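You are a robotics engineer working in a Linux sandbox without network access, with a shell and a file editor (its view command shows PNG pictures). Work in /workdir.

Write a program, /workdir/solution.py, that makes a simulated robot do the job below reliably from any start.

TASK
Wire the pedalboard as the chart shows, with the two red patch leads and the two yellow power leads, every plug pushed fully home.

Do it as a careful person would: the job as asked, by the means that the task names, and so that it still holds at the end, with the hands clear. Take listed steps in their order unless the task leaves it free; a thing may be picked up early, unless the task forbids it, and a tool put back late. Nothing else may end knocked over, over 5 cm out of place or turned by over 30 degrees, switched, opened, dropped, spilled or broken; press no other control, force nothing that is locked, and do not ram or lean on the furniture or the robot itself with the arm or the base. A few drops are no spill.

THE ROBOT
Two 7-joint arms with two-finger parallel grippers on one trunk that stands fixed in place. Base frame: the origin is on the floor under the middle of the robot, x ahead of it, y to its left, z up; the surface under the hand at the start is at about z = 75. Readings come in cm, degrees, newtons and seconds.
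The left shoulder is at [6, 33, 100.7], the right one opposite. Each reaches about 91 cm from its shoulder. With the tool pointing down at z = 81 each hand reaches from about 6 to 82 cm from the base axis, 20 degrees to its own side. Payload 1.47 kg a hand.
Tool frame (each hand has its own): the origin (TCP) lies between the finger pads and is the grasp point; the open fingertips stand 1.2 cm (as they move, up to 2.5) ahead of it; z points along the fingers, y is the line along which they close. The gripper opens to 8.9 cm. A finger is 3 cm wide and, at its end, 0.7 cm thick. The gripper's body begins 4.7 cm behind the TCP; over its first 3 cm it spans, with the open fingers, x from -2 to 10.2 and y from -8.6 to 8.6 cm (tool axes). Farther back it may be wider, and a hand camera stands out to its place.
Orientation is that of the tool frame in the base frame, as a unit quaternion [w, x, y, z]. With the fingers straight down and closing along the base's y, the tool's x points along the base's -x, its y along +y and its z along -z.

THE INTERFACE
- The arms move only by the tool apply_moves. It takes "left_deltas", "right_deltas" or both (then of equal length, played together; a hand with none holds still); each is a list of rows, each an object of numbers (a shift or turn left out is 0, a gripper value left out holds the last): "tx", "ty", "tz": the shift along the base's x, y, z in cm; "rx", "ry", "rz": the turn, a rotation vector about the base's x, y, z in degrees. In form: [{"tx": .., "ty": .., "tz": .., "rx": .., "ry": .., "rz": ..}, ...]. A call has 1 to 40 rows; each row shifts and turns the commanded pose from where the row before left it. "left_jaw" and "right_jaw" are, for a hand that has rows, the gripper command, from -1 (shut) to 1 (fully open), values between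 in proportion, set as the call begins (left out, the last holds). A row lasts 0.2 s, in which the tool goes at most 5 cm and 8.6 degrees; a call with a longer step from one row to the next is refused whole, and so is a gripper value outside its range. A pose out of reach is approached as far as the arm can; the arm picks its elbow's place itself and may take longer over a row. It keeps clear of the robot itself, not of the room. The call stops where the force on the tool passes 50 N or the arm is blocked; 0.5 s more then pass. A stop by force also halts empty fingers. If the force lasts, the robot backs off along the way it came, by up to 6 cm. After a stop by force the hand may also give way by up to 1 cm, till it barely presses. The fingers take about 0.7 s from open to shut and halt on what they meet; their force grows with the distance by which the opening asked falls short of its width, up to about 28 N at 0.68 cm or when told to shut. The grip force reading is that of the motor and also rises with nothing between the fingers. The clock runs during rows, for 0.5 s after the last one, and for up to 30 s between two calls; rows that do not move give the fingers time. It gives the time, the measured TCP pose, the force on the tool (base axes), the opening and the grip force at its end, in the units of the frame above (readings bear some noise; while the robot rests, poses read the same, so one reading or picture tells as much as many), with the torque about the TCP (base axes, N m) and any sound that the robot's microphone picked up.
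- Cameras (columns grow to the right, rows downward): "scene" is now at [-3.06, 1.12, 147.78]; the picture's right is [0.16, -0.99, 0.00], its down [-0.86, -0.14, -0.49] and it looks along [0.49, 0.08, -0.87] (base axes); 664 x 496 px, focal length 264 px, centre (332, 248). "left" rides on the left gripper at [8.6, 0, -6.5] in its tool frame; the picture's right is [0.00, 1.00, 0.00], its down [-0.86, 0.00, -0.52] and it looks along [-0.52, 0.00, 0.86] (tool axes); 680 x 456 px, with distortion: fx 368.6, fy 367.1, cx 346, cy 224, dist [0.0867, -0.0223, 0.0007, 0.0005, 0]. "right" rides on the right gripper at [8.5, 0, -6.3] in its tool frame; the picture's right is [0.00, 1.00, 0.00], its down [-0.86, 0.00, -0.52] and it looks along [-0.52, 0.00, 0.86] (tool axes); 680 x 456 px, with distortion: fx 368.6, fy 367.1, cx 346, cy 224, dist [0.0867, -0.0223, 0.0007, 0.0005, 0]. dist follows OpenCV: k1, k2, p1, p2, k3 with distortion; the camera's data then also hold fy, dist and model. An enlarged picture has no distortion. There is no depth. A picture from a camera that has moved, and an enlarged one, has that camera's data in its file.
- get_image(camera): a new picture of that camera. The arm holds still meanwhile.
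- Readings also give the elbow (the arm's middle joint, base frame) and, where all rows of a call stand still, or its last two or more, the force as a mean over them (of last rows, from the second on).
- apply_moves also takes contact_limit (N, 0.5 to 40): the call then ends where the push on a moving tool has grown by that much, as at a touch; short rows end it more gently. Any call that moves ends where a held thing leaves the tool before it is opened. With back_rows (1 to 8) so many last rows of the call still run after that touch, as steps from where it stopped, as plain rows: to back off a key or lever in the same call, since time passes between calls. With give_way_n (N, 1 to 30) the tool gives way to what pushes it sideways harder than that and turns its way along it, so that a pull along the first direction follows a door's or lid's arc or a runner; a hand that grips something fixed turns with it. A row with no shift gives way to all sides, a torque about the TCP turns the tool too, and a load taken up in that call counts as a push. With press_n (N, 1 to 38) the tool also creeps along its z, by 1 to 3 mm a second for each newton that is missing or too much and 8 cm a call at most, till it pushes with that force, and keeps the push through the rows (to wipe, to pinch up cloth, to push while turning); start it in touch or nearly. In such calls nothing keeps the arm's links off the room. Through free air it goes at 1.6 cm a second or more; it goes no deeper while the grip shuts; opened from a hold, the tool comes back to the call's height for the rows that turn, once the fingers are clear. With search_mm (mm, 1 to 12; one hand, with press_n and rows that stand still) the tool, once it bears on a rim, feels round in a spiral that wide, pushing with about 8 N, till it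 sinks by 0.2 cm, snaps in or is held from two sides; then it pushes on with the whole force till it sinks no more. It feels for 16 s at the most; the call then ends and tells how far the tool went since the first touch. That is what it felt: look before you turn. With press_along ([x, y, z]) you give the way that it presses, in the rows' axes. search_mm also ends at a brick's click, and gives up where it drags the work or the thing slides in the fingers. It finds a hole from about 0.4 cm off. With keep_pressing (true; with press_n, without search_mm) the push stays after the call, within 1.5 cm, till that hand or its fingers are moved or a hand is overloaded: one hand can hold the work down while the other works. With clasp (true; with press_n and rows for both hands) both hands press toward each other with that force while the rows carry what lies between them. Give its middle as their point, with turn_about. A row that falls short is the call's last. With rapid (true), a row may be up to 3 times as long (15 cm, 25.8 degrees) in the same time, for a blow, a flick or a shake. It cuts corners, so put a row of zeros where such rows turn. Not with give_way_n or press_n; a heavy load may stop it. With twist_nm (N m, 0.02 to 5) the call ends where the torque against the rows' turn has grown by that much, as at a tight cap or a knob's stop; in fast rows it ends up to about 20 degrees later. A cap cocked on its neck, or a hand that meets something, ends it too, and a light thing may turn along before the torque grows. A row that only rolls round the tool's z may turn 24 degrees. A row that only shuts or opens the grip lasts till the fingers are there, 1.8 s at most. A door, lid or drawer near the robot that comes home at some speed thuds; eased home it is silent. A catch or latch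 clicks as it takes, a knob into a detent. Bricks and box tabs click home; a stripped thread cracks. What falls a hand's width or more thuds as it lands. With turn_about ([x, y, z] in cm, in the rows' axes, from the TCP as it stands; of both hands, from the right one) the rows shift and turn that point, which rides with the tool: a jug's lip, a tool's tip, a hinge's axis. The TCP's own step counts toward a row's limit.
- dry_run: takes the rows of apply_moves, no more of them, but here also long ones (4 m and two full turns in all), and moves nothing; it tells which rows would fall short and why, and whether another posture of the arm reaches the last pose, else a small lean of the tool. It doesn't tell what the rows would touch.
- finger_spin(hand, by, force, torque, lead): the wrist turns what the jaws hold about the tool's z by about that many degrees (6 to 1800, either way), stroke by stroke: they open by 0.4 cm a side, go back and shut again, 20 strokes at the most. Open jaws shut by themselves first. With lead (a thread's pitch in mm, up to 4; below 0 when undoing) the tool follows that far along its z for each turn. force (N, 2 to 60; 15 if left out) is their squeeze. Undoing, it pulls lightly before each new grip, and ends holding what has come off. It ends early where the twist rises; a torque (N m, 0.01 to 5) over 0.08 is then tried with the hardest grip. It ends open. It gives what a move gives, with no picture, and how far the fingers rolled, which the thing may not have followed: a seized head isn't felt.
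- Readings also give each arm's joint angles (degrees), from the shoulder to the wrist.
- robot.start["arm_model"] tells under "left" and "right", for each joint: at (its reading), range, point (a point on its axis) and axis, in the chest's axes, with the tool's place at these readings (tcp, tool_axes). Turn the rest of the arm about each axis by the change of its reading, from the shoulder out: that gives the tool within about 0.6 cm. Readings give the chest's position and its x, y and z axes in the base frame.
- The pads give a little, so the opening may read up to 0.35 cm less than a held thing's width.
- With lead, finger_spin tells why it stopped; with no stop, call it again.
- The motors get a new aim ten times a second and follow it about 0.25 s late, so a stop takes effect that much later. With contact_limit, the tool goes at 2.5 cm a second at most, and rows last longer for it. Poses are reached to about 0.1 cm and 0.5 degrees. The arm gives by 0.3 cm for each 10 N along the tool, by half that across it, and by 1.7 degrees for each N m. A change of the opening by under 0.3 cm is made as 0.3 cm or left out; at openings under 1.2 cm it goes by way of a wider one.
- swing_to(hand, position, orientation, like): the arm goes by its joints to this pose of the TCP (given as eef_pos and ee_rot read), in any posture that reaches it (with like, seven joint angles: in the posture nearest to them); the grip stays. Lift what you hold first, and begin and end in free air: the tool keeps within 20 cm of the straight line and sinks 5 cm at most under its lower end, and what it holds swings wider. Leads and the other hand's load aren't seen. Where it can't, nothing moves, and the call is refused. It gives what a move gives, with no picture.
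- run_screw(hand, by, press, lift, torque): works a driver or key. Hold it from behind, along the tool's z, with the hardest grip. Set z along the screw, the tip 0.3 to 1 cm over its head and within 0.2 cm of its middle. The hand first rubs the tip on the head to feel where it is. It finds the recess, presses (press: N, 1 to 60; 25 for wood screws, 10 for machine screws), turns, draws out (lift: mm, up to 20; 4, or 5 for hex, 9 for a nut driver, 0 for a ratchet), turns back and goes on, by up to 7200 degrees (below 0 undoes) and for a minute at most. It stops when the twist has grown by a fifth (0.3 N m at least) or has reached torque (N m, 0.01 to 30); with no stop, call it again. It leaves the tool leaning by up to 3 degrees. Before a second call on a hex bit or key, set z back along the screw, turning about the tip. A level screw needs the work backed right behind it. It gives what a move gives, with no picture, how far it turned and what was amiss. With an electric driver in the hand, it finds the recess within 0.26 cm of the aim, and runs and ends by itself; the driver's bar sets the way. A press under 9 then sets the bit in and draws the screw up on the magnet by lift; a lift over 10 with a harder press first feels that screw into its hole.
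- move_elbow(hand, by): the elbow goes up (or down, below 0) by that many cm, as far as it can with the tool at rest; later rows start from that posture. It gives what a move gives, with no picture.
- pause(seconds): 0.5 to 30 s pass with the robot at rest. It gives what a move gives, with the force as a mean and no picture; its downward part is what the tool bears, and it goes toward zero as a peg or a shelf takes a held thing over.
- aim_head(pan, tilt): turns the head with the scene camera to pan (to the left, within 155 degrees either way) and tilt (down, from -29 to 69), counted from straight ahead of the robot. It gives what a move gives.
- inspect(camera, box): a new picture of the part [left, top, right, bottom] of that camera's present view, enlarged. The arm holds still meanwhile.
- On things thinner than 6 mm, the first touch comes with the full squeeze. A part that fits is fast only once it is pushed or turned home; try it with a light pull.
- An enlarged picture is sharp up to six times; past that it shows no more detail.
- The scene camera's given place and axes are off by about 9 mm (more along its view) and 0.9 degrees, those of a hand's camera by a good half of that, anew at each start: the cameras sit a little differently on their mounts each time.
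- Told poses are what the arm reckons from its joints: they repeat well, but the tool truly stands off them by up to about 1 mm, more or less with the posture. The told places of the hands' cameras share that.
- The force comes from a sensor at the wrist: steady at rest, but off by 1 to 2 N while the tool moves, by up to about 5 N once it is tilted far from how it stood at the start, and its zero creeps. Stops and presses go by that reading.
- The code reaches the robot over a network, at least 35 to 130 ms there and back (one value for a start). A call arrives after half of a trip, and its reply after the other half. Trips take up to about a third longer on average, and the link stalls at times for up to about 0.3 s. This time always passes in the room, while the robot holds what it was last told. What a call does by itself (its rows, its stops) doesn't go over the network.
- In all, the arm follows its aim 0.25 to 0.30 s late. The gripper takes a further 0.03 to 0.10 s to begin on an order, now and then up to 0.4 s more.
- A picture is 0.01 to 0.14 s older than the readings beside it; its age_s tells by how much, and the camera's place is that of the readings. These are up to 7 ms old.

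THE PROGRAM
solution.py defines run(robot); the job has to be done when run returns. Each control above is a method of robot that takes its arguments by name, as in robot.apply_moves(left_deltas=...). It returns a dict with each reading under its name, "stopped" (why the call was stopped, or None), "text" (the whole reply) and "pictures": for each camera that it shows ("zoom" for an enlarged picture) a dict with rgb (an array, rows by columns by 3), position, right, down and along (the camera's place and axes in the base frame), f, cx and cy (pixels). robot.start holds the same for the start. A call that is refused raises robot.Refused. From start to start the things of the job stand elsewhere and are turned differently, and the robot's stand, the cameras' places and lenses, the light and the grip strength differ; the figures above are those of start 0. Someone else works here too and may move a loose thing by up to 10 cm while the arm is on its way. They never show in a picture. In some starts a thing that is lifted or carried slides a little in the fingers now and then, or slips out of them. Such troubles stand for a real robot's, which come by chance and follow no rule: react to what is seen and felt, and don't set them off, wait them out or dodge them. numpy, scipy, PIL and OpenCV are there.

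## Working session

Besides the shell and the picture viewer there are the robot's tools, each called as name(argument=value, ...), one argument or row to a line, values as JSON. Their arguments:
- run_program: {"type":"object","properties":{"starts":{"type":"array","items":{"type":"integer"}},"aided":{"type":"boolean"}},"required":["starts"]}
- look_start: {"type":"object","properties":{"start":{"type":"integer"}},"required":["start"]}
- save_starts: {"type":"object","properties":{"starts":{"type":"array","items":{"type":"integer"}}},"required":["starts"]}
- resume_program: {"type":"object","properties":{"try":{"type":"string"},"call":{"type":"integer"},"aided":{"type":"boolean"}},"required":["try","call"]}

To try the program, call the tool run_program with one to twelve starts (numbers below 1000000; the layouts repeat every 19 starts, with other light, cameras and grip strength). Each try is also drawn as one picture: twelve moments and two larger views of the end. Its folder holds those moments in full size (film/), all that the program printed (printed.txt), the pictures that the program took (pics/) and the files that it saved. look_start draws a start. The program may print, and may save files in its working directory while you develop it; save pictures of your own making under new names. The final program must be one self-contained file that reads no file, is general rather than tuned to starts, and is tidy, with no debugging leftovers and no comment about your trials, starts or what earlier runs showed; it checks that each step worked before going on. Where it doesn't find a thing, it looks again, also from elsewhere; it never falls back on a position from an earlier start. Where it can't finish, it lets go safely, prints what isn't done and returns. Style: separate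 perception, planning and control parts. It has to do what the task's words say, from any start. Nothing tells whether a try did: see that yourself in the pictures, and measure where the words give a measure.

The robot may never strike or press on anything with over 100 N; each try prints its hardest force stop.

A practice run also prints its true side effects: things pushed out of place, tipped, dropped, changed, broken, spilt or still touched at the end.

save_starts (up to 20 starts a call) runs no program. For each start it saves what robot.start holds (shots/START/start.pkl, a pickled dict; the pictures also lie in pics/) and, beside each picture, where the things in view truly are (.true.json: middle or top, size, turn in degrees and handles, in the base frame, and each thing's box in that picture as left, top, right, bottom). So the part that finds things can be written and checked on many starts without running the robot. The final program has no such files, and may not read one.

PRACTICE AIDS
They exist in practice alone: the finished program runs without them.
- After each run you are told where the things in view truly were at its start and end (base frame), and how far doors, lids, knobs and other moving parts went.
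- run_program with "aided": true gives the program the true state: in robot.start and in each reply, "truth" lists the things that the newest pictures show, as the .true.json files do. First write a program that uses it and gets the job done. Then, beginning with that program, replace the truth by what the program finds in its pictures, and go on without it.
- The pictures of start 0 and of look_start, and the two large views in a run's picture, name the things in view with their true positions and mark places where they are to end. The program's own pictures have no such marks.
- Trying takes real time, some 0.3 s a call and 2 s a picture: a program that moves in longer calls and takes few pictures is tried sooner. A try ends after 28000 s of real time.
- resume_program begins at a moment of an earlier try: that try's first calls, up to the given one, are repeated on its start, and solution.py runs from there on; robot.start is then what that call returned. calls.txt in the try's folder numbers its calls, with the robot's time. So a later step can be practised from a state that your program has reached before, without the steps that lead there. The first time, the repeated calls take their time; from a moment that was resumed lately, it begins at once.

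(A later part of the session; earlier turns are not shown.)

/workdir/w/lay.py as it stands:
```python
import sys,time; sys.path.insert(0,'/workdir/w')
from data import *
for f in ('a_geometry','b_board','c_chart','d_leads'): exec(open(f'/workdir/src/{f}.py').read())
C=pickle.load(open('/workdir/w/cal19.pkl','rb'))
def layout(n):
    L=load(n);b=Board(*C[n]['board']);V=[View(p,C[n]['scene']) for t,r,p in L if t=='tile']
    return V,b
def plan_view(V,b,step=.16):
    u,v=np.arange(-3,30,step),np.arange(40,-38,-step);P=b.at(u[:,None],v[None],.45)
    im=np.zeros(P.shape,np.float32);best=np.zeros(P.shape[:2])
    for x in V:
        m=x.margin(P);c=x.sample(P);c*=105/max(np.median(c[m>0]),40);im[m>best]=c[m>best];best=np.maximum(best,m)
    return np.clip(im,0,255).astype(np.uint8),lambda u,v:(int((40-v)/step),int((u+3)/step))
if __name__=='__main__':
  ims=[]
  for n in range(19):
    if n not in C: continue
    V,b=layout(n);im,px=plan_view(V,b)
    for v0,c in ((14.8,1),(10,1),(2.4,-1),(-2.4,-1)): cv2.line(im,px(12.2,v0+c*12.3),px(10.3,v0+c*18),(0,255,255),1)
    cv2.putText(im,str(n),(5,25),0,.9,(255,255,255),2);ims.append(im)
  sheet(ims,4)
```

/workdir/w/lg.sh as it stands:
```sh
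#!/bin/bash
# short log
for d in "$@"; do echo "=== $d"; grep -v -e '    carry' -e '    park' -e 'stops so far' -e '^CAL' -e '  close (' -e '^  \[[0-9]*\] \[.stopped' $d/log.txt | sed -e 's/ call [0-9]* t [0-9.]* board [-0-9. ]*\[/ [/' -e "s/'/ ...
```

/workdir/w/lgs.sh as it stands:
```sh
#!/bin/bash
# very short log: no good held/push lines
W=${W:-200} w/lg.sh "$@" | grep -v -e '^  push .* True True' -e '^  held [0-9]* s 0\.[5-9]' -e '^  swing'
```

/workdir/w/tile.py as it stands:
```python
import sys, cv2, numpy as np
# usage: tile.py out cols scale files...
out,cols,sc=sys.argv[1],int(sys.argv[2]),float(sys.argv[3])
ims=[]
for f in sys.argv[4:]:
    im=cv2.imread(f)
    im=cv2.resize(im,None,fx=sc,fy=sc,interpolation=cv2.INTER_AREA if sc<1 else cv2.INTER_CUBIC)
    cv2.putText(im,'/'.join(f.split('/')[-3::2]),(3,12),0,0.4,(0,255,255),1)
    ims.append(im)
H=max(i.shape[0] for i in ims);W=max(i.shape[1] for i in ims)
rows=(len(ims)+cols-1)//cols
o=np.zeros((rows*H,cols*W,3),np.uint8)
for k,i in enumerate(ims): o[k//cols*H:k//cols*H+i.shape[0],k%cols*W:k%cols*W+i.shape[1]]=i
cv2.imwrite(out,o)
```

```bash
cd /workdir; grep -h CAL runs/021_*/log.txt | cut -c1-20 | tr '\n' ' '; w/lgs.sh runs/021_*
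```

```text
CAL table 75.00 [-0. CAL table 75.05 [-0. CAL table 75.00 [ 0. CAL table 75.02 [-0. CAL table 75.00 [-0. CAL table 75.01 [-0. CAL table 75.00 [ 0. CAL table 75.02 [ 0. === runs/021_start134
SURVEY 1 [r:(10.5,-15.3,116)-(4.9,-12.8,114), r:(9.9,14.1,-103)-(4.0,12.9,-101), y:(22.5,-6.0,89)-(16.5,-6.5,89), y:(10.5,-1.6,-95)-(4.5,-1.9,-95)]
  TROUBLE 43 stopped in row 11 (left hand): TOUCH
SURVEY 2 [r:(10.5,-15.3,116)-(4.9,-12.8,114), r:(9.9,14.1,-102)-(4.0,12.9,-101), y:(22.5,-6.0,89)-(16.5,-6.5,89), y:(10.5,-1.6,-95)-(4.5,-1.9,-95)]
STEP y (10.5,-1.6,-95) right 82/2.4 ->  (20.0,2.0)   c-1.9
SURVEY 3 [r:(10.5,-15.3,116)-(4.9,-12.8,114), r:(10.0,14.1,-102)-(4.0,12.9,-101), y:(22.5,-6.0,89)-(16.5,-6.5,89), y:(4.3,0.2,-88)-(6.2,3.0,-70)]
STEP r (10.0,14.1,-102)^ left -103/2.8 -> chorus IN  @(12.0,29.0)  c2.4
SURVEY 4 [r:chorus IN-(12.8,21.9,72), r:(10.5,-15.3,116)-(4.9,-12.8,113), y:(22.5,-6.0,88)-(16.5,-6.5,89), y:(4.5,0.0,-87)-(6.3,2.9,-72)]
STEP r (12.8,21.9,72) left 71/2.8 -> fuzz OUT    c0.6
SURVEY 5 [R1 r:(10.5,-15.3,116)-(4.9,-12.8,114), y:(22.5,-6.0,89)-(16.5,-6.5,89), y:(4.5,0.0,-88)-(6.3,2.9,-72)]
STEP y cable(17.2,11.1) left -39/1.6 ->  (31.1,10.8)   c10.1
SURVEY 6 [R1 r:(10.5,-15.3,116)-(4.9,-12.8,114), y:(16.5,-6.5,89)-(22.5,-6.0,90), y:(20.3,0.4,-97)-(22.6,0.4,-81)]
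STEP r (10.5,-15.3,116) right 115/2.8 -> chorus OUT  @(12.0,-16.6)  c1.2
SURVEY 7 [R1 r:chorus OUT-(12.7,-10.2,-74), y:(16.5,-6.5,89)-(22.5,-6.0,90), y:(20.3,0.3,-97)-(22.6,0.4,-80)]
STEP r (12.7,-10.2,-74) right -75/2.8 -> delay IN    c0.6
SURVEY 8 [R1 R2 y:(20.3,0.4,-97)-(22.6,0.4,-80), y:(16.5,-6.5,89)-(22.5,-6.0,90)]
STEP y (16.5,-6.5,89) right 88/2.4 -> delay DC+supply 12V (22.0,-40.0) @(22.3,-12.0)  c0.6
SURVEY 9 [R1 R2 y:(22.6,0.4,-80)-(20.3,0.4,-97), y:(23.8,-10.2,83)]
  far (23.8,-10.2,83) spot (22.3,-12.0) hand (22.0,-40.2) trail 30.6 [left 82/2.4 c0.2, left -97/2.4 c3.0]
SURVEY 10 [R1 R2 Y1, y:(22.6,0.4,-80)-(20.3,0.3,-97)]
STEP y cable(20.6,4.5) left -72/1.9 -> chorus DC+supply 9V (24.0,24.0) @(22.6,0.8)  c6.4
SURVEY 11 [R1 R2 Y1, y:(22.8,2.1,-89)]
  far (22.8,2.1,-89) spot (22.6,0.8) hand (24.0,24.0) trail 22.5 [right -90/2.4 c0.4, right 89/2.4 c3.0]
SURVEY 12 [R1 R2 Y1, y:(8.4,-4.0,-25)]
  far (8.4,-4.0,-25) spot (23.0,4.0) hand (13.4,-22.3) trail 18.8 []
SURVEY 13 [R1 R2 Y1, y:(14.7,-11.6,-16)]
  far (14.7,-11.6,-16) spot (23.0,-3.0) hand (13.3,-29.3) trail 17.6 [left -17/2.1 c4.0]
  TROUBLE 348 the fingers shut to 0.0 cm
SURVEY 14 [R1 R2 Y1, y:(14.7,-12.1,-17)]
  far (14.7,-12.1,-17) spot (23.0,-3.0) hand (13.3,-29.3) trail 17.0 [left -18/2.1 c2.3]
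SURVEY 15 [R1 R2 Y2, Y1]
END real 1048 s
=== runs/021_start135
SURVEY 1 [r:(10.4,-14.5,106)-(4.6,-12.9,106), r:(10.6,6.7,-103)-(4.7,5.4,-103), y:(24.2,1.5,88)-(18.2,1.1,89), y:(19.0,-6.1,-95)-(25.0,-5.7,-96)]
  TROUBLE 41 stopped in row 10 (left hand): TOUCH
SURVEY 2 [r:(10.4,-14.5,106)-(4.6,-12.9,106), r:(10.6,6.7,-103)-(4.7,5.4,-104), y:(18.2,1.1,88)-(24.2,1.5,88), y:(19.0,-6.1,-95)-(25.0,-5.7,-96)]
STEP r (10.6,6.7,-103) left -102/2.8 -> chorus IN  @(12.0,29.0)  c0.3
SURVEY 3 [r:chorus IN-(12.8,22.2,74), r:(10.4,-14.5,106)-(4.6,-12.9,106), y:(24.2,1.5,88)-(18.2,1.1,88), y:(19.1,-6.1,-95)-(25.0,-5.7,-96)]
STEP r (12.8,22.2,74) left 75/2.8 -> fuzz OUT    c0.6
SURVEY 4 [R1 r:(10.4,-14.5,106)-(4.6,-12.9,106), y:(24.1,1.5,88)-(18.2,1.1,88), y:(19.0,-6.1,-95)-(25.0,-5.6,-95)]
STEP r (10.4,-14.5,106) right 107/2.8 -> chorus OUT  @(12.0,-16.6)  c1.1
SURVEY 5 [R1 r:chorus OUT-(12.6,-9.6,-71), y:(24.1,1.4,88)-(18.2,1.1,88), y:(19.2,-6.1,-99)-(25.0,-5.7,-95)]
STEP r (12.6,-9.6,-71) left -70/2.8 -> delay IN    c0.6
SURVEY 6 [R1 R2 y:(24.2,1.5,87)-(18.2,1.1,88), y:(19.2,-6.1,-99)-(25.0,-5.6,-96)]
STEP y (19.2,-6.1,-99)^ left -98/2.4 -> delay DC+supply 12V (10.0,36.0) @(19.1,9.5)  c8.3
SURVEY 7 [R1 R2 y:(13.8,2.2,80)-(20.3,7.7,93), y:(20.7,4.7,-106)]
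  far (20.7,4.7,-106) spot (19.1,9.5) hand (9.9,36.1) trail 33.8 [right -105/2.4 c4.0, right 74/2.4 c5.8]
  close None
  TROUBLE 230 the plug isnt where it was seen
SURVEY 8 [R1 R2 y:(17.0,6.0,57)-(13.5,2.6,69), y:(13.7,7.9,-88)]
  far (13.7,7.9,-88) spot (19.1,9.5) hand (9.9,36.1) trail 29.1 [right -87/1.8 c8.3, right 92/1.8 c11.0]
SURVEY 9 [R1 R2 y:(13.5,2.6,71)-(17.0,6.0,57), y:(11.3,8.0,-87)]
  far (11.3,8.0,-87) spot (20.0,12.0) hand (10.3,38.3) trail 30.9 [right -86/2.4 c6.4, right 93/2.4 c9.1]
  TROUBLE 249 stopped in row 11 (right hand): TOUCH
SURVEY 10 [R1 R2 y:(17.0,6.0,56)-(13.5,2.6,70), y:(9.9,10.4,-71)]
  far (9.9,10.4,-71) spot (20.0,12.0) hand (10.4,38.2) trail 28.4 []
  [258] [heard: thud, stopped in row 6 (left hand): the held thing left the tool
  TROUBLE 258 stopped in row 6 (left hand): the held thing left the tool
  PUTDOWN [left] [0.0]
SURVEY 11 [R1 R2 y:(13.5,2.6,71)-(17.0,6.0,56), y:(15.9,19.4,52)]
HANDVIEW 12 [R1 R2 y:(13.4,2.5,71)-(17.0,5.9,57), y:(15.9,19.4,52)-(10.9,10.3,-35)]
STEP y (17.0,5.9,57) right 59/2.4 -> delay DC+supply 12V (3.4,-39.3) @(13.0,-13.0) HANG c6.0
SURVEY 13 [R1 R2 y:(15.9,19.4,52), y:(22.7,-37.8,-156)]
  far None spot (13.0,-13.0) hand (3.4,-39.3) None None
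SURVEY 14 [R1 R2 y:(15.9,19.4,52), y:(25.6,-22.3,171)]
  far (25.6,-22.3,171) spot (19.0,-9.0) hand (9.4,-35.3) trail 21.4 []
SURVEY 15 [R1 R2 y:(15.9,19.4,52)]
  far None spot (19.0,-9.0) hand (9.3,-35.3) None None
SURVEY 16 [R1 R2 y:(15.9,19.4,52)]
  far None spot (22.0,3.0) hand (12.6,-23.3) None None
SURVEY 17 [R1 R2 y:(15.9,19.4,52)]
  far None spot (23.0,-4.0) hand (13.5,-30.4) None None
SURVEY 18 [R1 R2 y:(15.9,19.4,52), y:(22.0,-22.8,128)]
  far (22.0,-22.8,128) spot (20.0,-16.0) hand (10.4,-42.3) trail 23.2 [left 129/2.4 c3.6]
SURVEY 19 [R1 R2 Y1, y:(15.9,19.4,52)]
HANDVIEW 20 [R1 R2 Y1, y:(15.9,19.4,52)-(10.9,10.3,-34)]
STEP y (15.9,19.4,52) right 53/2.4 -> chorus DC+supply 9V (12.4,-20.3) @(22.0,6.0) HANG c6.0
SURVEY 21 [R1 R2 Y1]
  far None spot (22.0,6.0) hand (12.6,-20.3) None None
SURVEY 22 [R1 R2 Y1, y:(18.8,-1.3,96)]
  far (18.8,-1.3,96) spot (23.0,-1.0) hand (13.4,-27.3) trail 27.1 [left 98/2.4 c0.8, left -81/2.4 c3.0]
SURVEY 23 [R1 R2 Y2, Y1]
END real 1329 s
=== runs/021_start143
SURVEY 1 [r:(6.6,-11.4,92)-(12.6,-11.6,92), r:(11.7,15.6,-90)-(5.6,15.6,-90), y:(21.8,-6.2,89)-(15.7,-6.5,90), y:(14.1,4.3,-118)-(8.7,1.7,-119)]
  TROUBLE 42 stopped in row 11 (left hand): TOUCH
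SURVEY 2 [r:(6.6,-11.4,92)-(12.6,-11.6,92), r:(11.6,15.6,-90)-(5.6,15.6,-90), y:(21.8,-6.2,88)-(15.7,-6.5,90), y:(14.1,4.3,-118)-(8.7,1.7,-119)]
STEP y (14.1,4.3,-118) left -114/2.4 ->  (19.0,6.0)   c-3.8
SURVEY 3 [r:(6.6,-11.4,92)-(12.6,-11.6,92), r:(5.7,15.6,-89)-(11.6,15.7,-91), y:(21.7,-6.3,89)-(15.7,-6.5,90), y:(8.8,1.0,-121)-(18.3,6.2,-133)]
STEP r (11.6,15.7,-91)^ left -87/2.8 -> chorus IN  @(12.0,29.0)  c2.5
  TROUBLE 77 stopped in row 1 (left hand): the force on the tool passed its limit at 50 N (the readings are from after the stop)
SURVEY 4 [r:(6.6,-11.4,92)-(12.6,-11.6,93), r:(5.8,15.6,-84)-(11.9,14.7,-88), y:(21.8,-6.2,88)-(15.7,-6.5,90), y:(9.0,0.7,-117)-(11.0,2.2,-94)]
STEP y cable(11.0,6.5) left -84/1.9 ->  (19.9,6.8)   c5.3
SURVEY 5 [r:(6.6,-11.4,92)-(12.6,-11.6,93), r:(12.1,14.7,-86)-(7.0,15.5,-88), y:(21.8,-6.2,88)-(15.7,-6.5,90), y:(17.3,1.6,-108)-(8.9,-0.3,-109)]
STEP y (17.3,1.6,-108) left -104/2.4 ->  (21.0,3.0)   c-0.1
SURVEY 6 [r:(6.6,-11.4,92)-(12.6,-11.6,93), r:(6.9,15.5,-89)-(12.0,14.7,-85), y:(21.7,-6.3,89)-(15.7,-6.5,90), y:(8.9,-0.3,-109)-(20.4,3.3,-119)]
STEP r (6.9,15.5,-89)^ left -85/2.8 -> fuzz OUT  @(12.0,-4.2)  c4.6
SURVEY 7 [r:fuzz OUT-(12.7,2.7,-75), r:(6.6,-11.4,92)-(12.6,-11.6,92), y:(21.8,-6.2,88)-(15.7,-6.5,90), y:(1.9,1.8,-82)-(4.4,3.3,-65)]
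STEP r (12.7,2.7,-75) left -71/2.8 -> chorus IN    c0.6
SURVEY 8 [R1 r:(6.6,-11.4,92)-(12.6,-11.6,93), y:(21.8,-6.2,88)-(15.7,-6.5,90), y:(1.9,1.8,-82)-(4.4,3.3,-64)]
STEP r (12.6,-11.6,93) right 96/2.5 -> chorus OUT  @(12.0,-16.6)  c11.4
SURVEY 9 [R1 r:chorus OUT-(12.5,-8.7,-69), y:(21.7,-6.3,89)-(15.7,-6.5,91), y:(1.9,1.7,-80)]
HANDVIEW 10 [R1 r:chorus OUT-(12.4,-8.9,-68), y:(21.7,-6.3,88)-(15.7,-6.5,89), y:(1.9,1.6,-81)-(4.2,3.2,-54)]
STEP r (12.4,-8.9,-68) left -64/2.8 -> delay IN    c3.5
SURVEY 11 [R1 R2 y:(21.8,-6.2,88)-(15.7,-6.5,90), y:(1.9,1.8,-78)]
HANDVIEW 12 [R1 R2 y:(21.7,-6.3,89)-(15.8,-6.5,89), y:(4.2,3.2,-53)]
HANDVIEW 13 [R1 R2 y:(21.7,-6.1,87)-(15.7,-6.4,89), y:(2.0,1.9,-81)-(4.4,3.4,-64)]
STEP y (15.7,-6.4,89) right 93/2.4 -> delay DC+supply 12V (8.0,-30.0) @(21.7,-5.6)  c0.0
SURVEY 14 [R1 R2 y:(22.1,-6.1,106), y:(1.9,1.8,-78)]
  far (22.1,-6.1,106) spot (21.7,-5.6) hand (8.0,-30.1) trail 28.4 [left 110/2.4 c1.6, left -69/2.4 c3.0]
SURVEY 15 [R1 R2 Y1, y:(1.9,1.8,-78)]
HANDVIEW 16 [R1 R2 Y1, y:(4.2,3.2,-53)]
HANDVIEW 17 [R1 R2 Y1, y:(1.9,1.9,-80)-(4.5,3.4,-64)]
STEP y cable(8.1,19.9) left -142/1.9 ->  (21.9,13.1)   c43.0
SURVEY 18 [R1 R2 Y1, y:(23.6,14.9,112)-(13.0,-0.9,-46)]
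STEP y (23.6,14.9,112) left 116/2.4 -> chorus DC+supply 9V (12.4,32.3) @(22.0,6.0) HANG c8.1
SURVEY 19 [R1 R2 Y1, y:(20.0,10.4,-100)]
  far (20.0,10.4,-100) spot (22.0,6.0) hand (12.4,32.4) trail 23.8 [right -96/2.4 c0.7, right 83/2.4 c3.4]
  close None
  TROUBLE 399 the plug isnt where it was seen
SURVEY 20 [R1 R2 Y1, y:(2.5,21.6,-2)]
  far None spot (22.0,6.0) hand (12.4,32.4) None None
SURVEY 21 [R1 R2 Y1, y:(19.7,2.1,-100)]
  far (19.7,2.1,-100) spot (22.0,-3.0) hand (12.5,23.3) trail 23.1 [right -96/2.4 c0.7, right 83/2.4 c3.0]
SURVEY 22 [R1 R2 Y2, Y1]
END real 1126 s
=== runs/021_start149
SURVEY 1 [r:(10.7,7.9,-87)-(4.7,8.5,-84), r:(4.9,-13.1,106)-(10.6,-14.7,104), y:(23.5,14.7,-93)-(17.5,14.8,-92), y:(11.3,-4.7,87)-(17.2,-4.1,87)]
  TROUBLE 41 stopped in row 11 (left hand): TOUCH
SURVEY 2 [r:(10.7,7.9,-87)-(4.8,8.5,-84), r:(4.9,-13.1,106)-(10.6,-14.7,104), y:(23.5,14.7,-92)-(17.5,14.8,-92), y:(11.3,-4.7,87)-(17.2,-4.1,87)]
STEP y (17.2,-4.1,87) left -94/2.4 ->  (22.0,-3.0)   c-4.3
SURVEY 3 [r:(10.7,7.9,-87)-(4.7,8.5,-84), r:(4.9,-13.1,106)-(10.7,-14.6,106), y:(23.5,14.7,-92)-(17.5,14.8,-92), y:(22.0,-3.9,97)-(15.3,-4.0,104)]
STEP r (10.7,7.9,-87) left -89/2.8 -> chorus IN  @(12.0,29.0)  c0.4
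SURVEY 4 [r:chorus IN-(13.0,21.6,74), r:(4.9,-13.1,106)-(10.7,-14.6,105), y:(23.6,14.7,-91)-(18.5,14.8,-100), y:(22.0,-3.9,96)-(15.3,-4.0,104)]
STEP r (13.0,21.6,74) left 71/2.8 -> fuzz OUT    c0.6
SURVEY 5 [R1 r:(4.9,-13.1,106)-(10.7,-14.7,105), y:(23.6,14.7,-92)-(18.5,14.8,-100), y:(15.3,-4.0,104)-(22.0,-3.9,96)]
STEP r (10.7,-14.7,105) right 103/2.8 -> chorus OUT  @(12.0,-16.6)  c6.7
SURVEY 6 [R1 r:chorus OUT-(12.9,-9.6,-73), y:(23.5,14.7,-93)-(18.5,14.8,-100), y:(22.0,-4.2,105)-(20.3,-4.0,118)]
STEP r (12.9,-9.6,-73) right -75/2.8 -> delay IN    c0.6
SURVEY 7 [R1 R2 y:(23.5,14.7,-92)-(18.5,14.8,-100), y:(20.3,-4.0,118)-(22.0,-4.2,104)]
STEP y (18.5,14.8,-100) left -102/2.4 -> chorus DC+supply 9V (10.0,40.0) @(23.0,15.2)  c3.1
SURVEY 8 [R1 R2 y:(20.3,-4.0,118)-(22.0,-4.2,105), y:(23.9,14.6,-107)]
  far (23.9,14.6,-107) spot (23.0,15.2) hand (10.1,40.0) trail 29.5 [right -109/2.4 c1.5, right 70/2.4 c3.0]
  [261] [the left tool went since the first touch: [0.53, 0.09, 0.0], heard: snap, stopped in row 2 (left hand): it sank and bears again, or is held from two sides
SURVEY 9 [R1 R2 Y2, y:(20.3,-4.0,118)-(22.0,-4.2,105)]
STEP y cable(18.5,-11.0) right 99/1.9 -> delay DC+supply 12V (18.0,-24.0) @(22.0,-4.2)  c6.8
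  TROUBLE 296 the fingers shut to 0.0 cm
SURVEY 10 [R1 R2 Y2, y:(20.3,-3.9,118)-(22.0,-4.2,105)]
STEP y cable(18.9,-7.0) right 99/1.6 -> delay DC+supply 12V (18.0,-28.0) @(22.1,-4.3)  c7.1
SURVEY 11 [R1 R2 Y2, y:(22.9,-3.8,105)]
  far (22.9,-3.8,105) spot (22.1,-4.3) hand (17.8,-27.9) trail 25.3 [left 103/2.4 c1.1, left -76/2.4 c3.0]
SURVEY 12 [R1 R2 Y2]
  far None spot (23.0,14.0) hand (13.6,40.4) None None
  TROUBLE 335 stopped in row 15 (left hand): TOUCH
  TROUBLE 336 stopped in row 23 (left hand): TOUCH
  TROUBLE 337 stopped in row 3 (left hand): TOUCH
  PUTDOWN [left] [1.01]
SURVEY 13 [R1 R2 Y2]
HANDVIEW 14 [R1 R2 Y2]
HANDVIEW 15 [R1 R2 Y2]
SURVEY 16 [R1 R2 Y2]
HANDVIEW 17 [R1 R2 Y2]
HANDVIEW 18 [R1 R2 Y2]
SURVEY 19 [R1 R2 Y2]
HANDVIEW 20 [R1 R2 Y2]
HANDVIEW 21 [R1 R2 Y2]
SURVEY 22 [R1 R2 Y2]
HANDVIEW 23 [R1 R2 Y2]
HANDVIEW 24 [R1 R2 Y2]
END real 967 s
```

```bash
cd /workdir && python3 w/tile.py /tmp/t.png 3 0.6 runs/021_start135/sv{06,07,08,09,10,11,13,14,15,16,17,18}.jpg; cp /tmp/t.png /tmp/t1.png; python3 w/tile.py /tmp/t2.png 3 0.6 runs/021_start149/sv{10,11,12,13,14}.jpg runs/021_start134/sv{11,12,13,14}.jpg
```

```text
(no output)
```

View /tmp/t1.png

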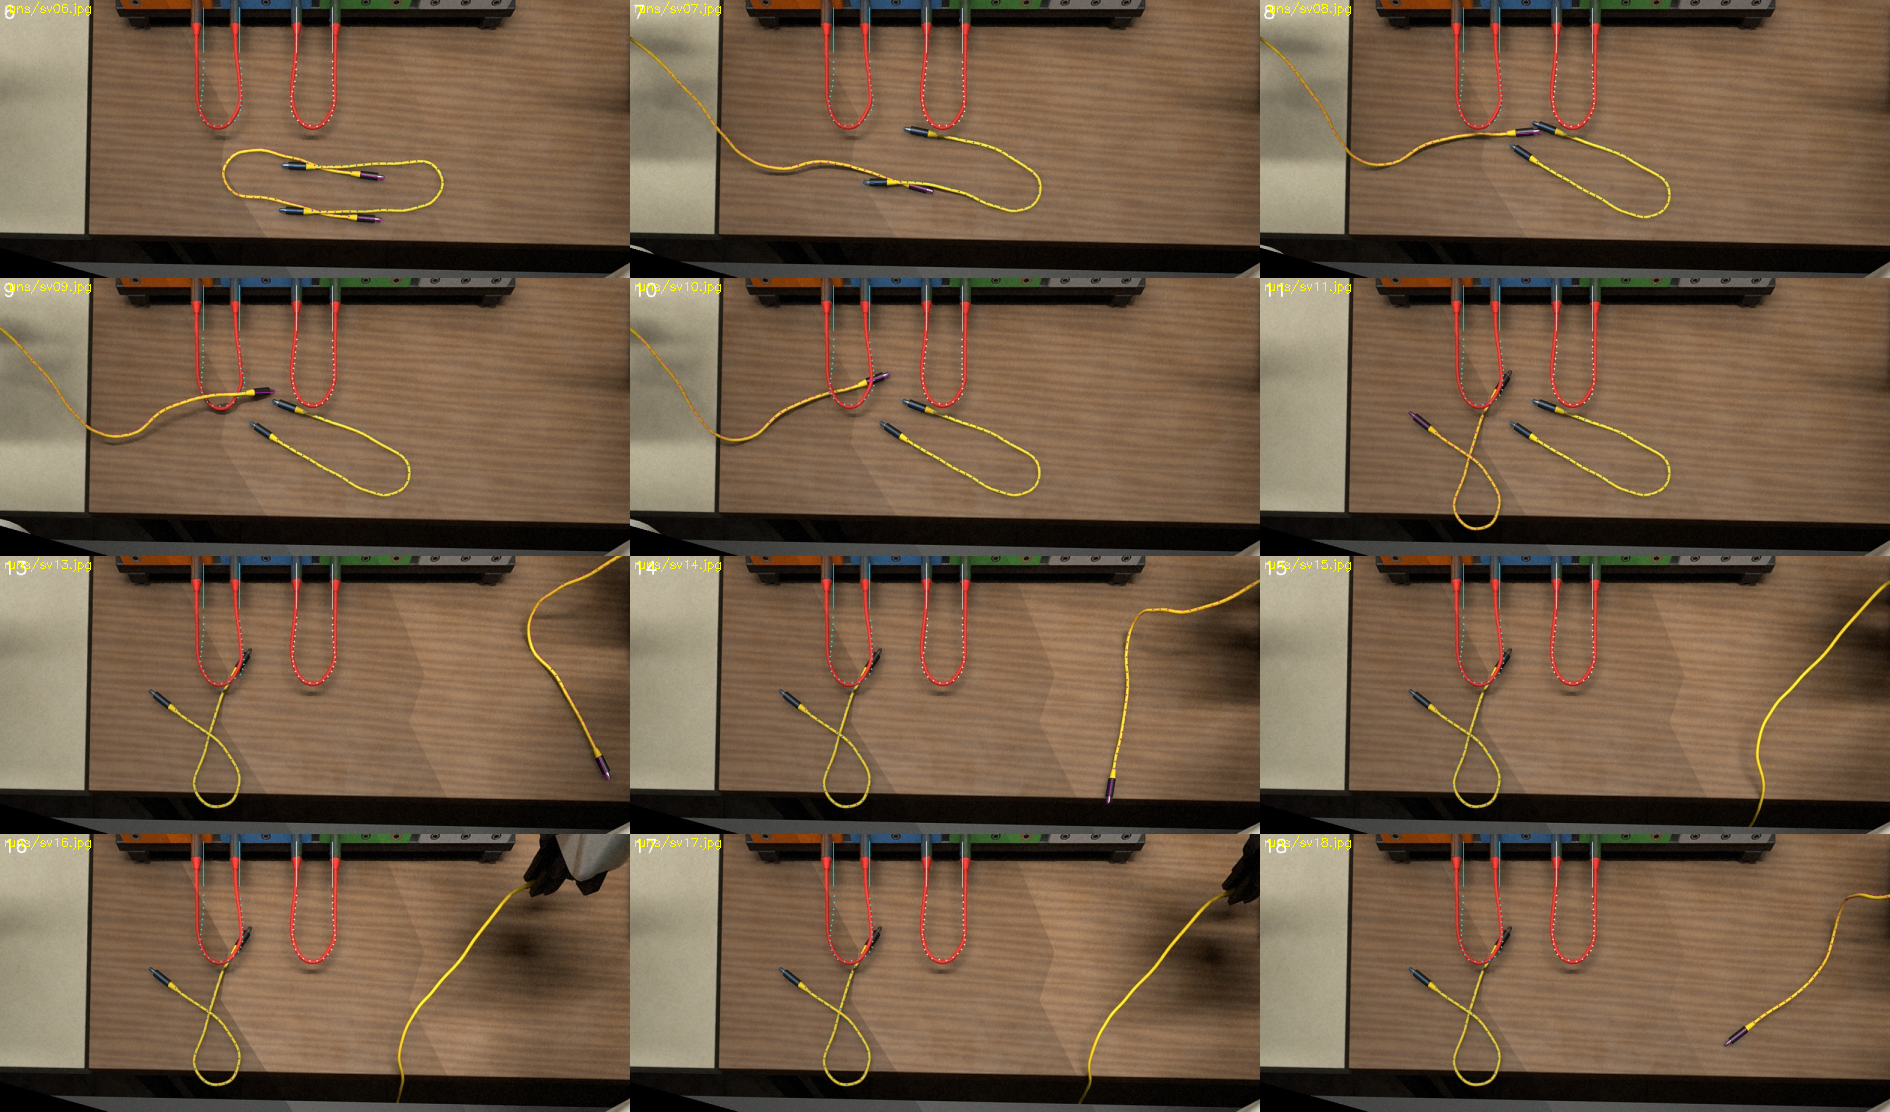

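View /tmp/t2.png

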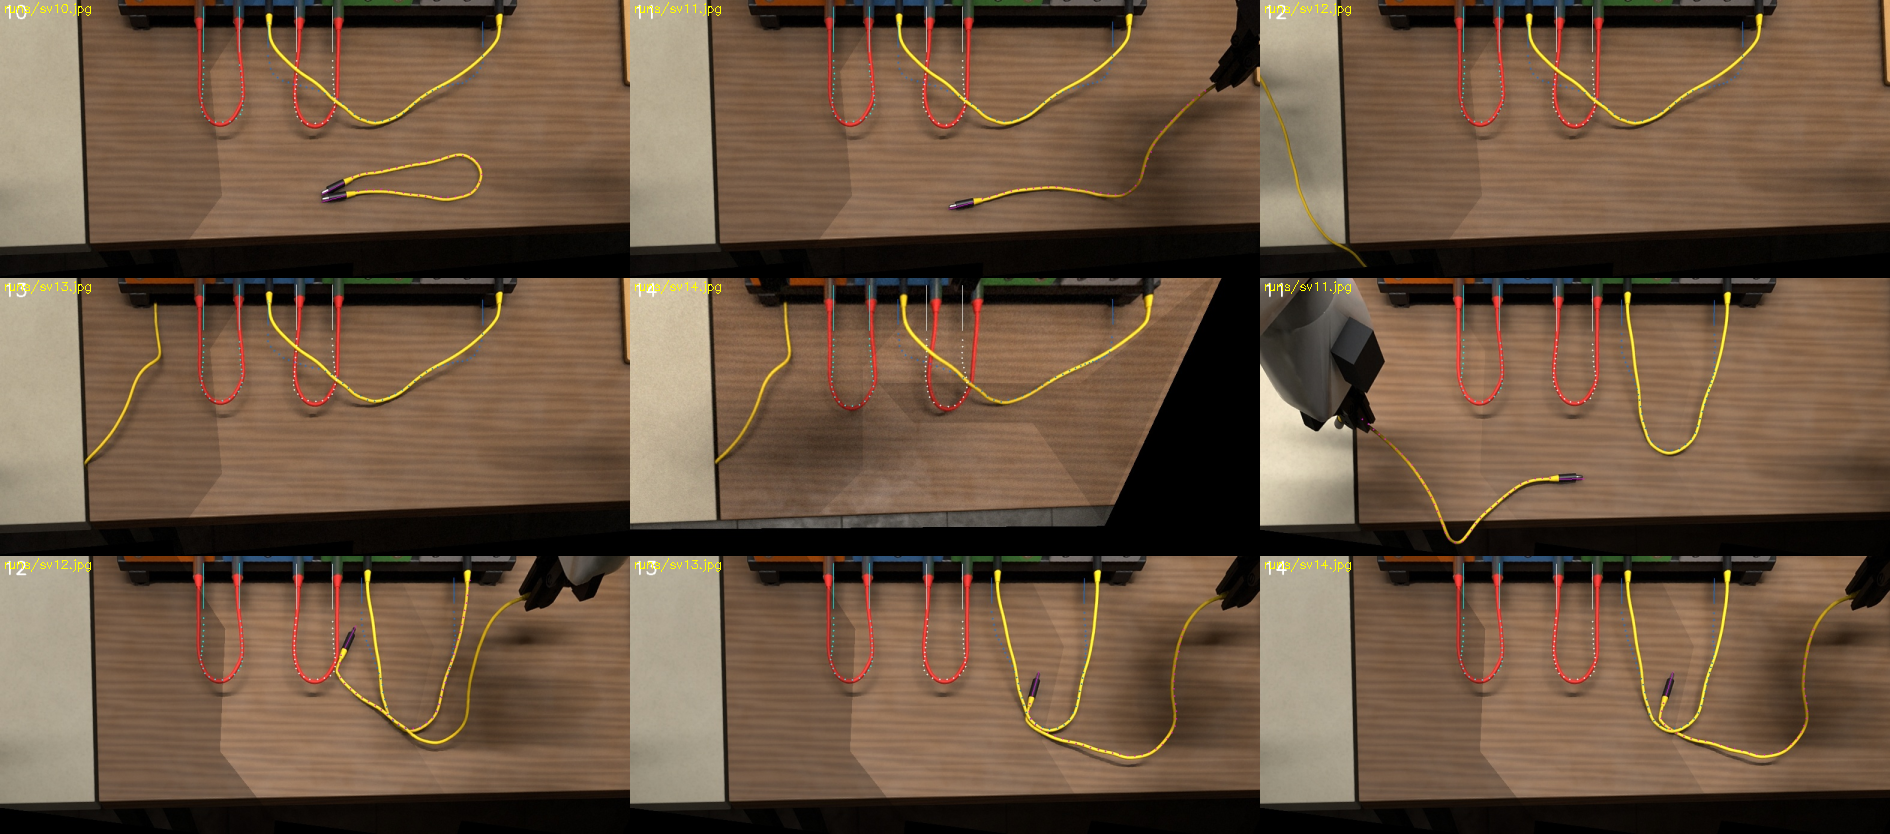

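View /workdir/runs/021_start149/film.png

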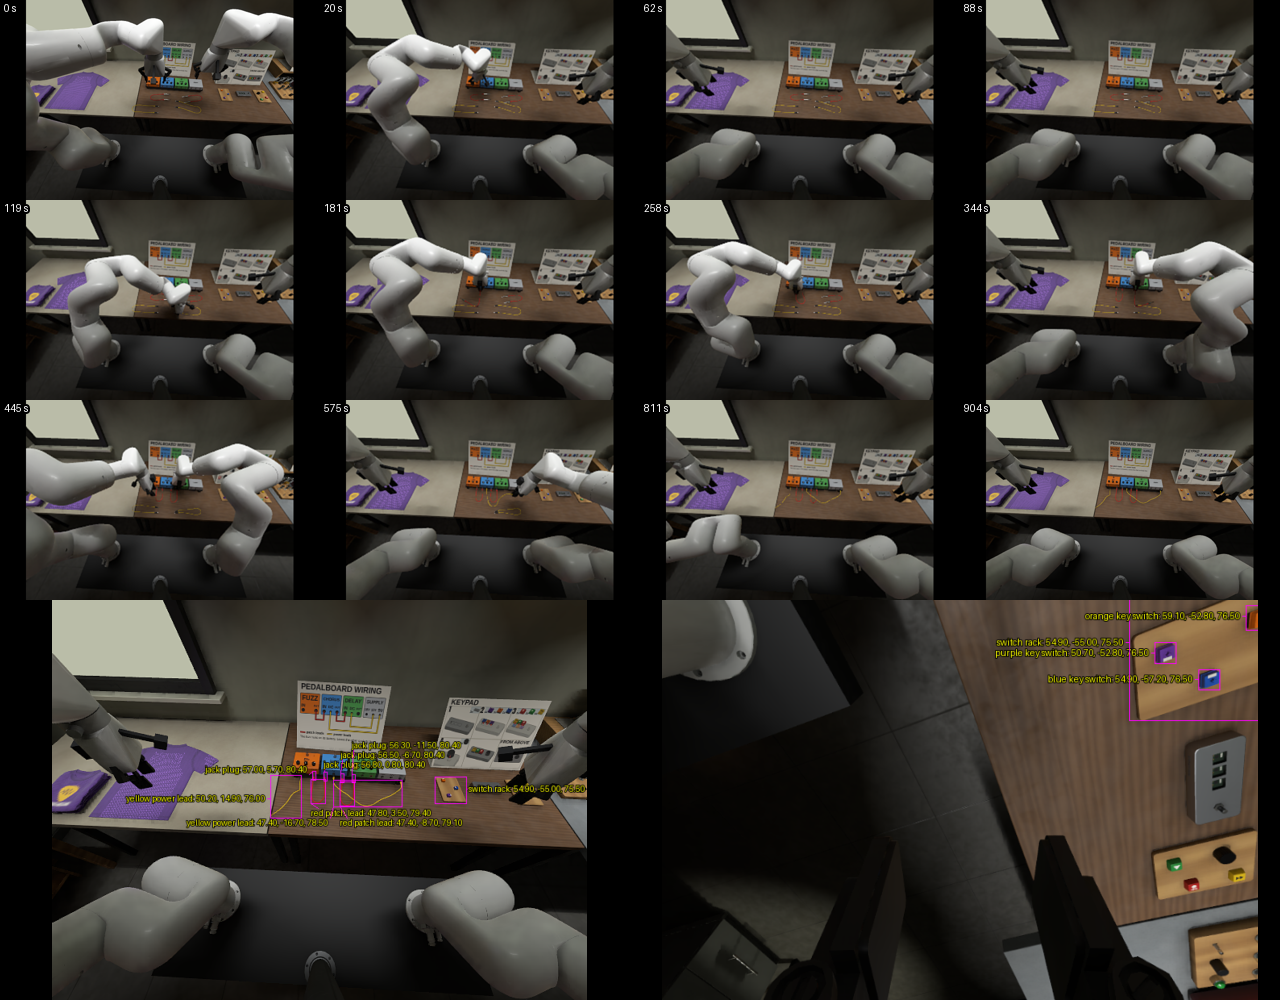

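```bash
cd /workdir && grep -n -A8 "STEP r (11.6,15.7" runs/021_start143/log.txt | cut -c1-250; sed -n '70,80p' runs/021_start143/calls.txt | cut -c1-330; ls runs/021_start143/pics | grep -E '^0(6|7)' | grep png; which gcc cc g++ clang
```

```text
18:STEP r (11.6,15.7,-91)^ left -87/2.8 -> chorus IN  @(12.0,29.0)  c2.5
19-  close (11.7,15.8,-90)
20-  [77] ['stops so far: 1, the hardest at 50 N', 'stopped in row 1 (left hand): the force on the tool passed its limit at 50 N (the readings are from after the stop); the commanded pose is now the measured one']
21-  TROUBLE 77 stopped in row 1 (left hand): the force on the tool passed its limit at 50 N (the readings are from after the stop); the commanded pose is now the measured one
22-  [78] ['stops so far: 1, the hardest at 50 N']
23-  [79] ['stops so far: 1, the hardest at 50 N']
24-  [80] ['stops so far: 1, the hardest at 50 N']
25-  [81] ['stops so far: 1, the hardest at 50 N']
26-  [82] ['stops so far: 1, the hardest at 50 N']
70 129.4 s apply_moves
71 132.0 s apply_moves
72 132.1 s get_image
73 133.2 s apply_moves
74 135.9 s apply_moves
75 136.9 s apply_moves
76 140.3 s apply_moves
77 141.9 s apply_moves
78 143.3 s apply_moves
79 145.4 s apply_moves
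80 146.8 s apply_moves
061_zoom.png
063_zoom.png
064_zoom.png
069_left.pngwhich: no gcc in (/usr/local/sbin:/usr/local/bin:/usr/sbin:/usr/bin:/sbin:/bin)
which: no cc in (/usr/local/sbin:/usr/local/bin:/usr/sbin:/usr/bin:/sbin:/bin)
which: no g++ in (/usr/local/sbin:/usr/local/bin:/usr/sbin:/usr/bin:/sbin:/bin)
which: no clang in (/usr/local/sbin:/usr/local/bin:/usr/sbin:/usr/bin:/sbin:/bin)
```

```bash
cd /workdir && python3 w/lay.py 2>&1 | tail -3; ls -la /tmp/*.png | head; sed -n 1,40p w/data.py
```

```text
-rw-r--r-- 1 agent agent 3102510 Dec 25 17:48 /tmp/t.png
-rw-r--r-- 1 agent agent 3102510 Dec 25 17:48 /tmp/t1.png
-rw-r--r-- 1 agent agent 1933314 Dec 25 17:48 /tmp/t2.png
-rw-r--r-- 1 agent agent 2913369 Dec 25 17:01 /tmp/t3.png
import pickle,glob,cv2,numpy as np
def load(n):
    f=glob.glob(f'/workdir/runs/01[012]_start{n+19}/data.pkl')[0]
    L=pickle.load(open(f,'rb'))
    for t,r,p in L: p['rgb']=cv2.imdecode(p['rgb'],1)
    return L
def sheet(ims,cols,out='/workdir/w/t.png',size=None):
    if size: ims=[cv2.resize(i,size,interpolation=cv2.INTER_AREA) for i in ims]
    h=max(i.shape[0] for i in ims);w=max(i.shape[1] for i in ims)
    ims=[np.pad(i if i.ndim==3 else np.dstack([i]*3),((0,h-i.shape[0]),(0,w-i.shape[1]),(0,0))) for i in ims]
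    while len(ims)%cols: ims.append(ims[0]*0)
    cv2.imwrite(out,np.clip(np.vstack([np.hstack(ims[k:k+cols]) for k in range(0,len(ims),cols)]),0,255).astype(np.uint8)[:,:,::-1])
```

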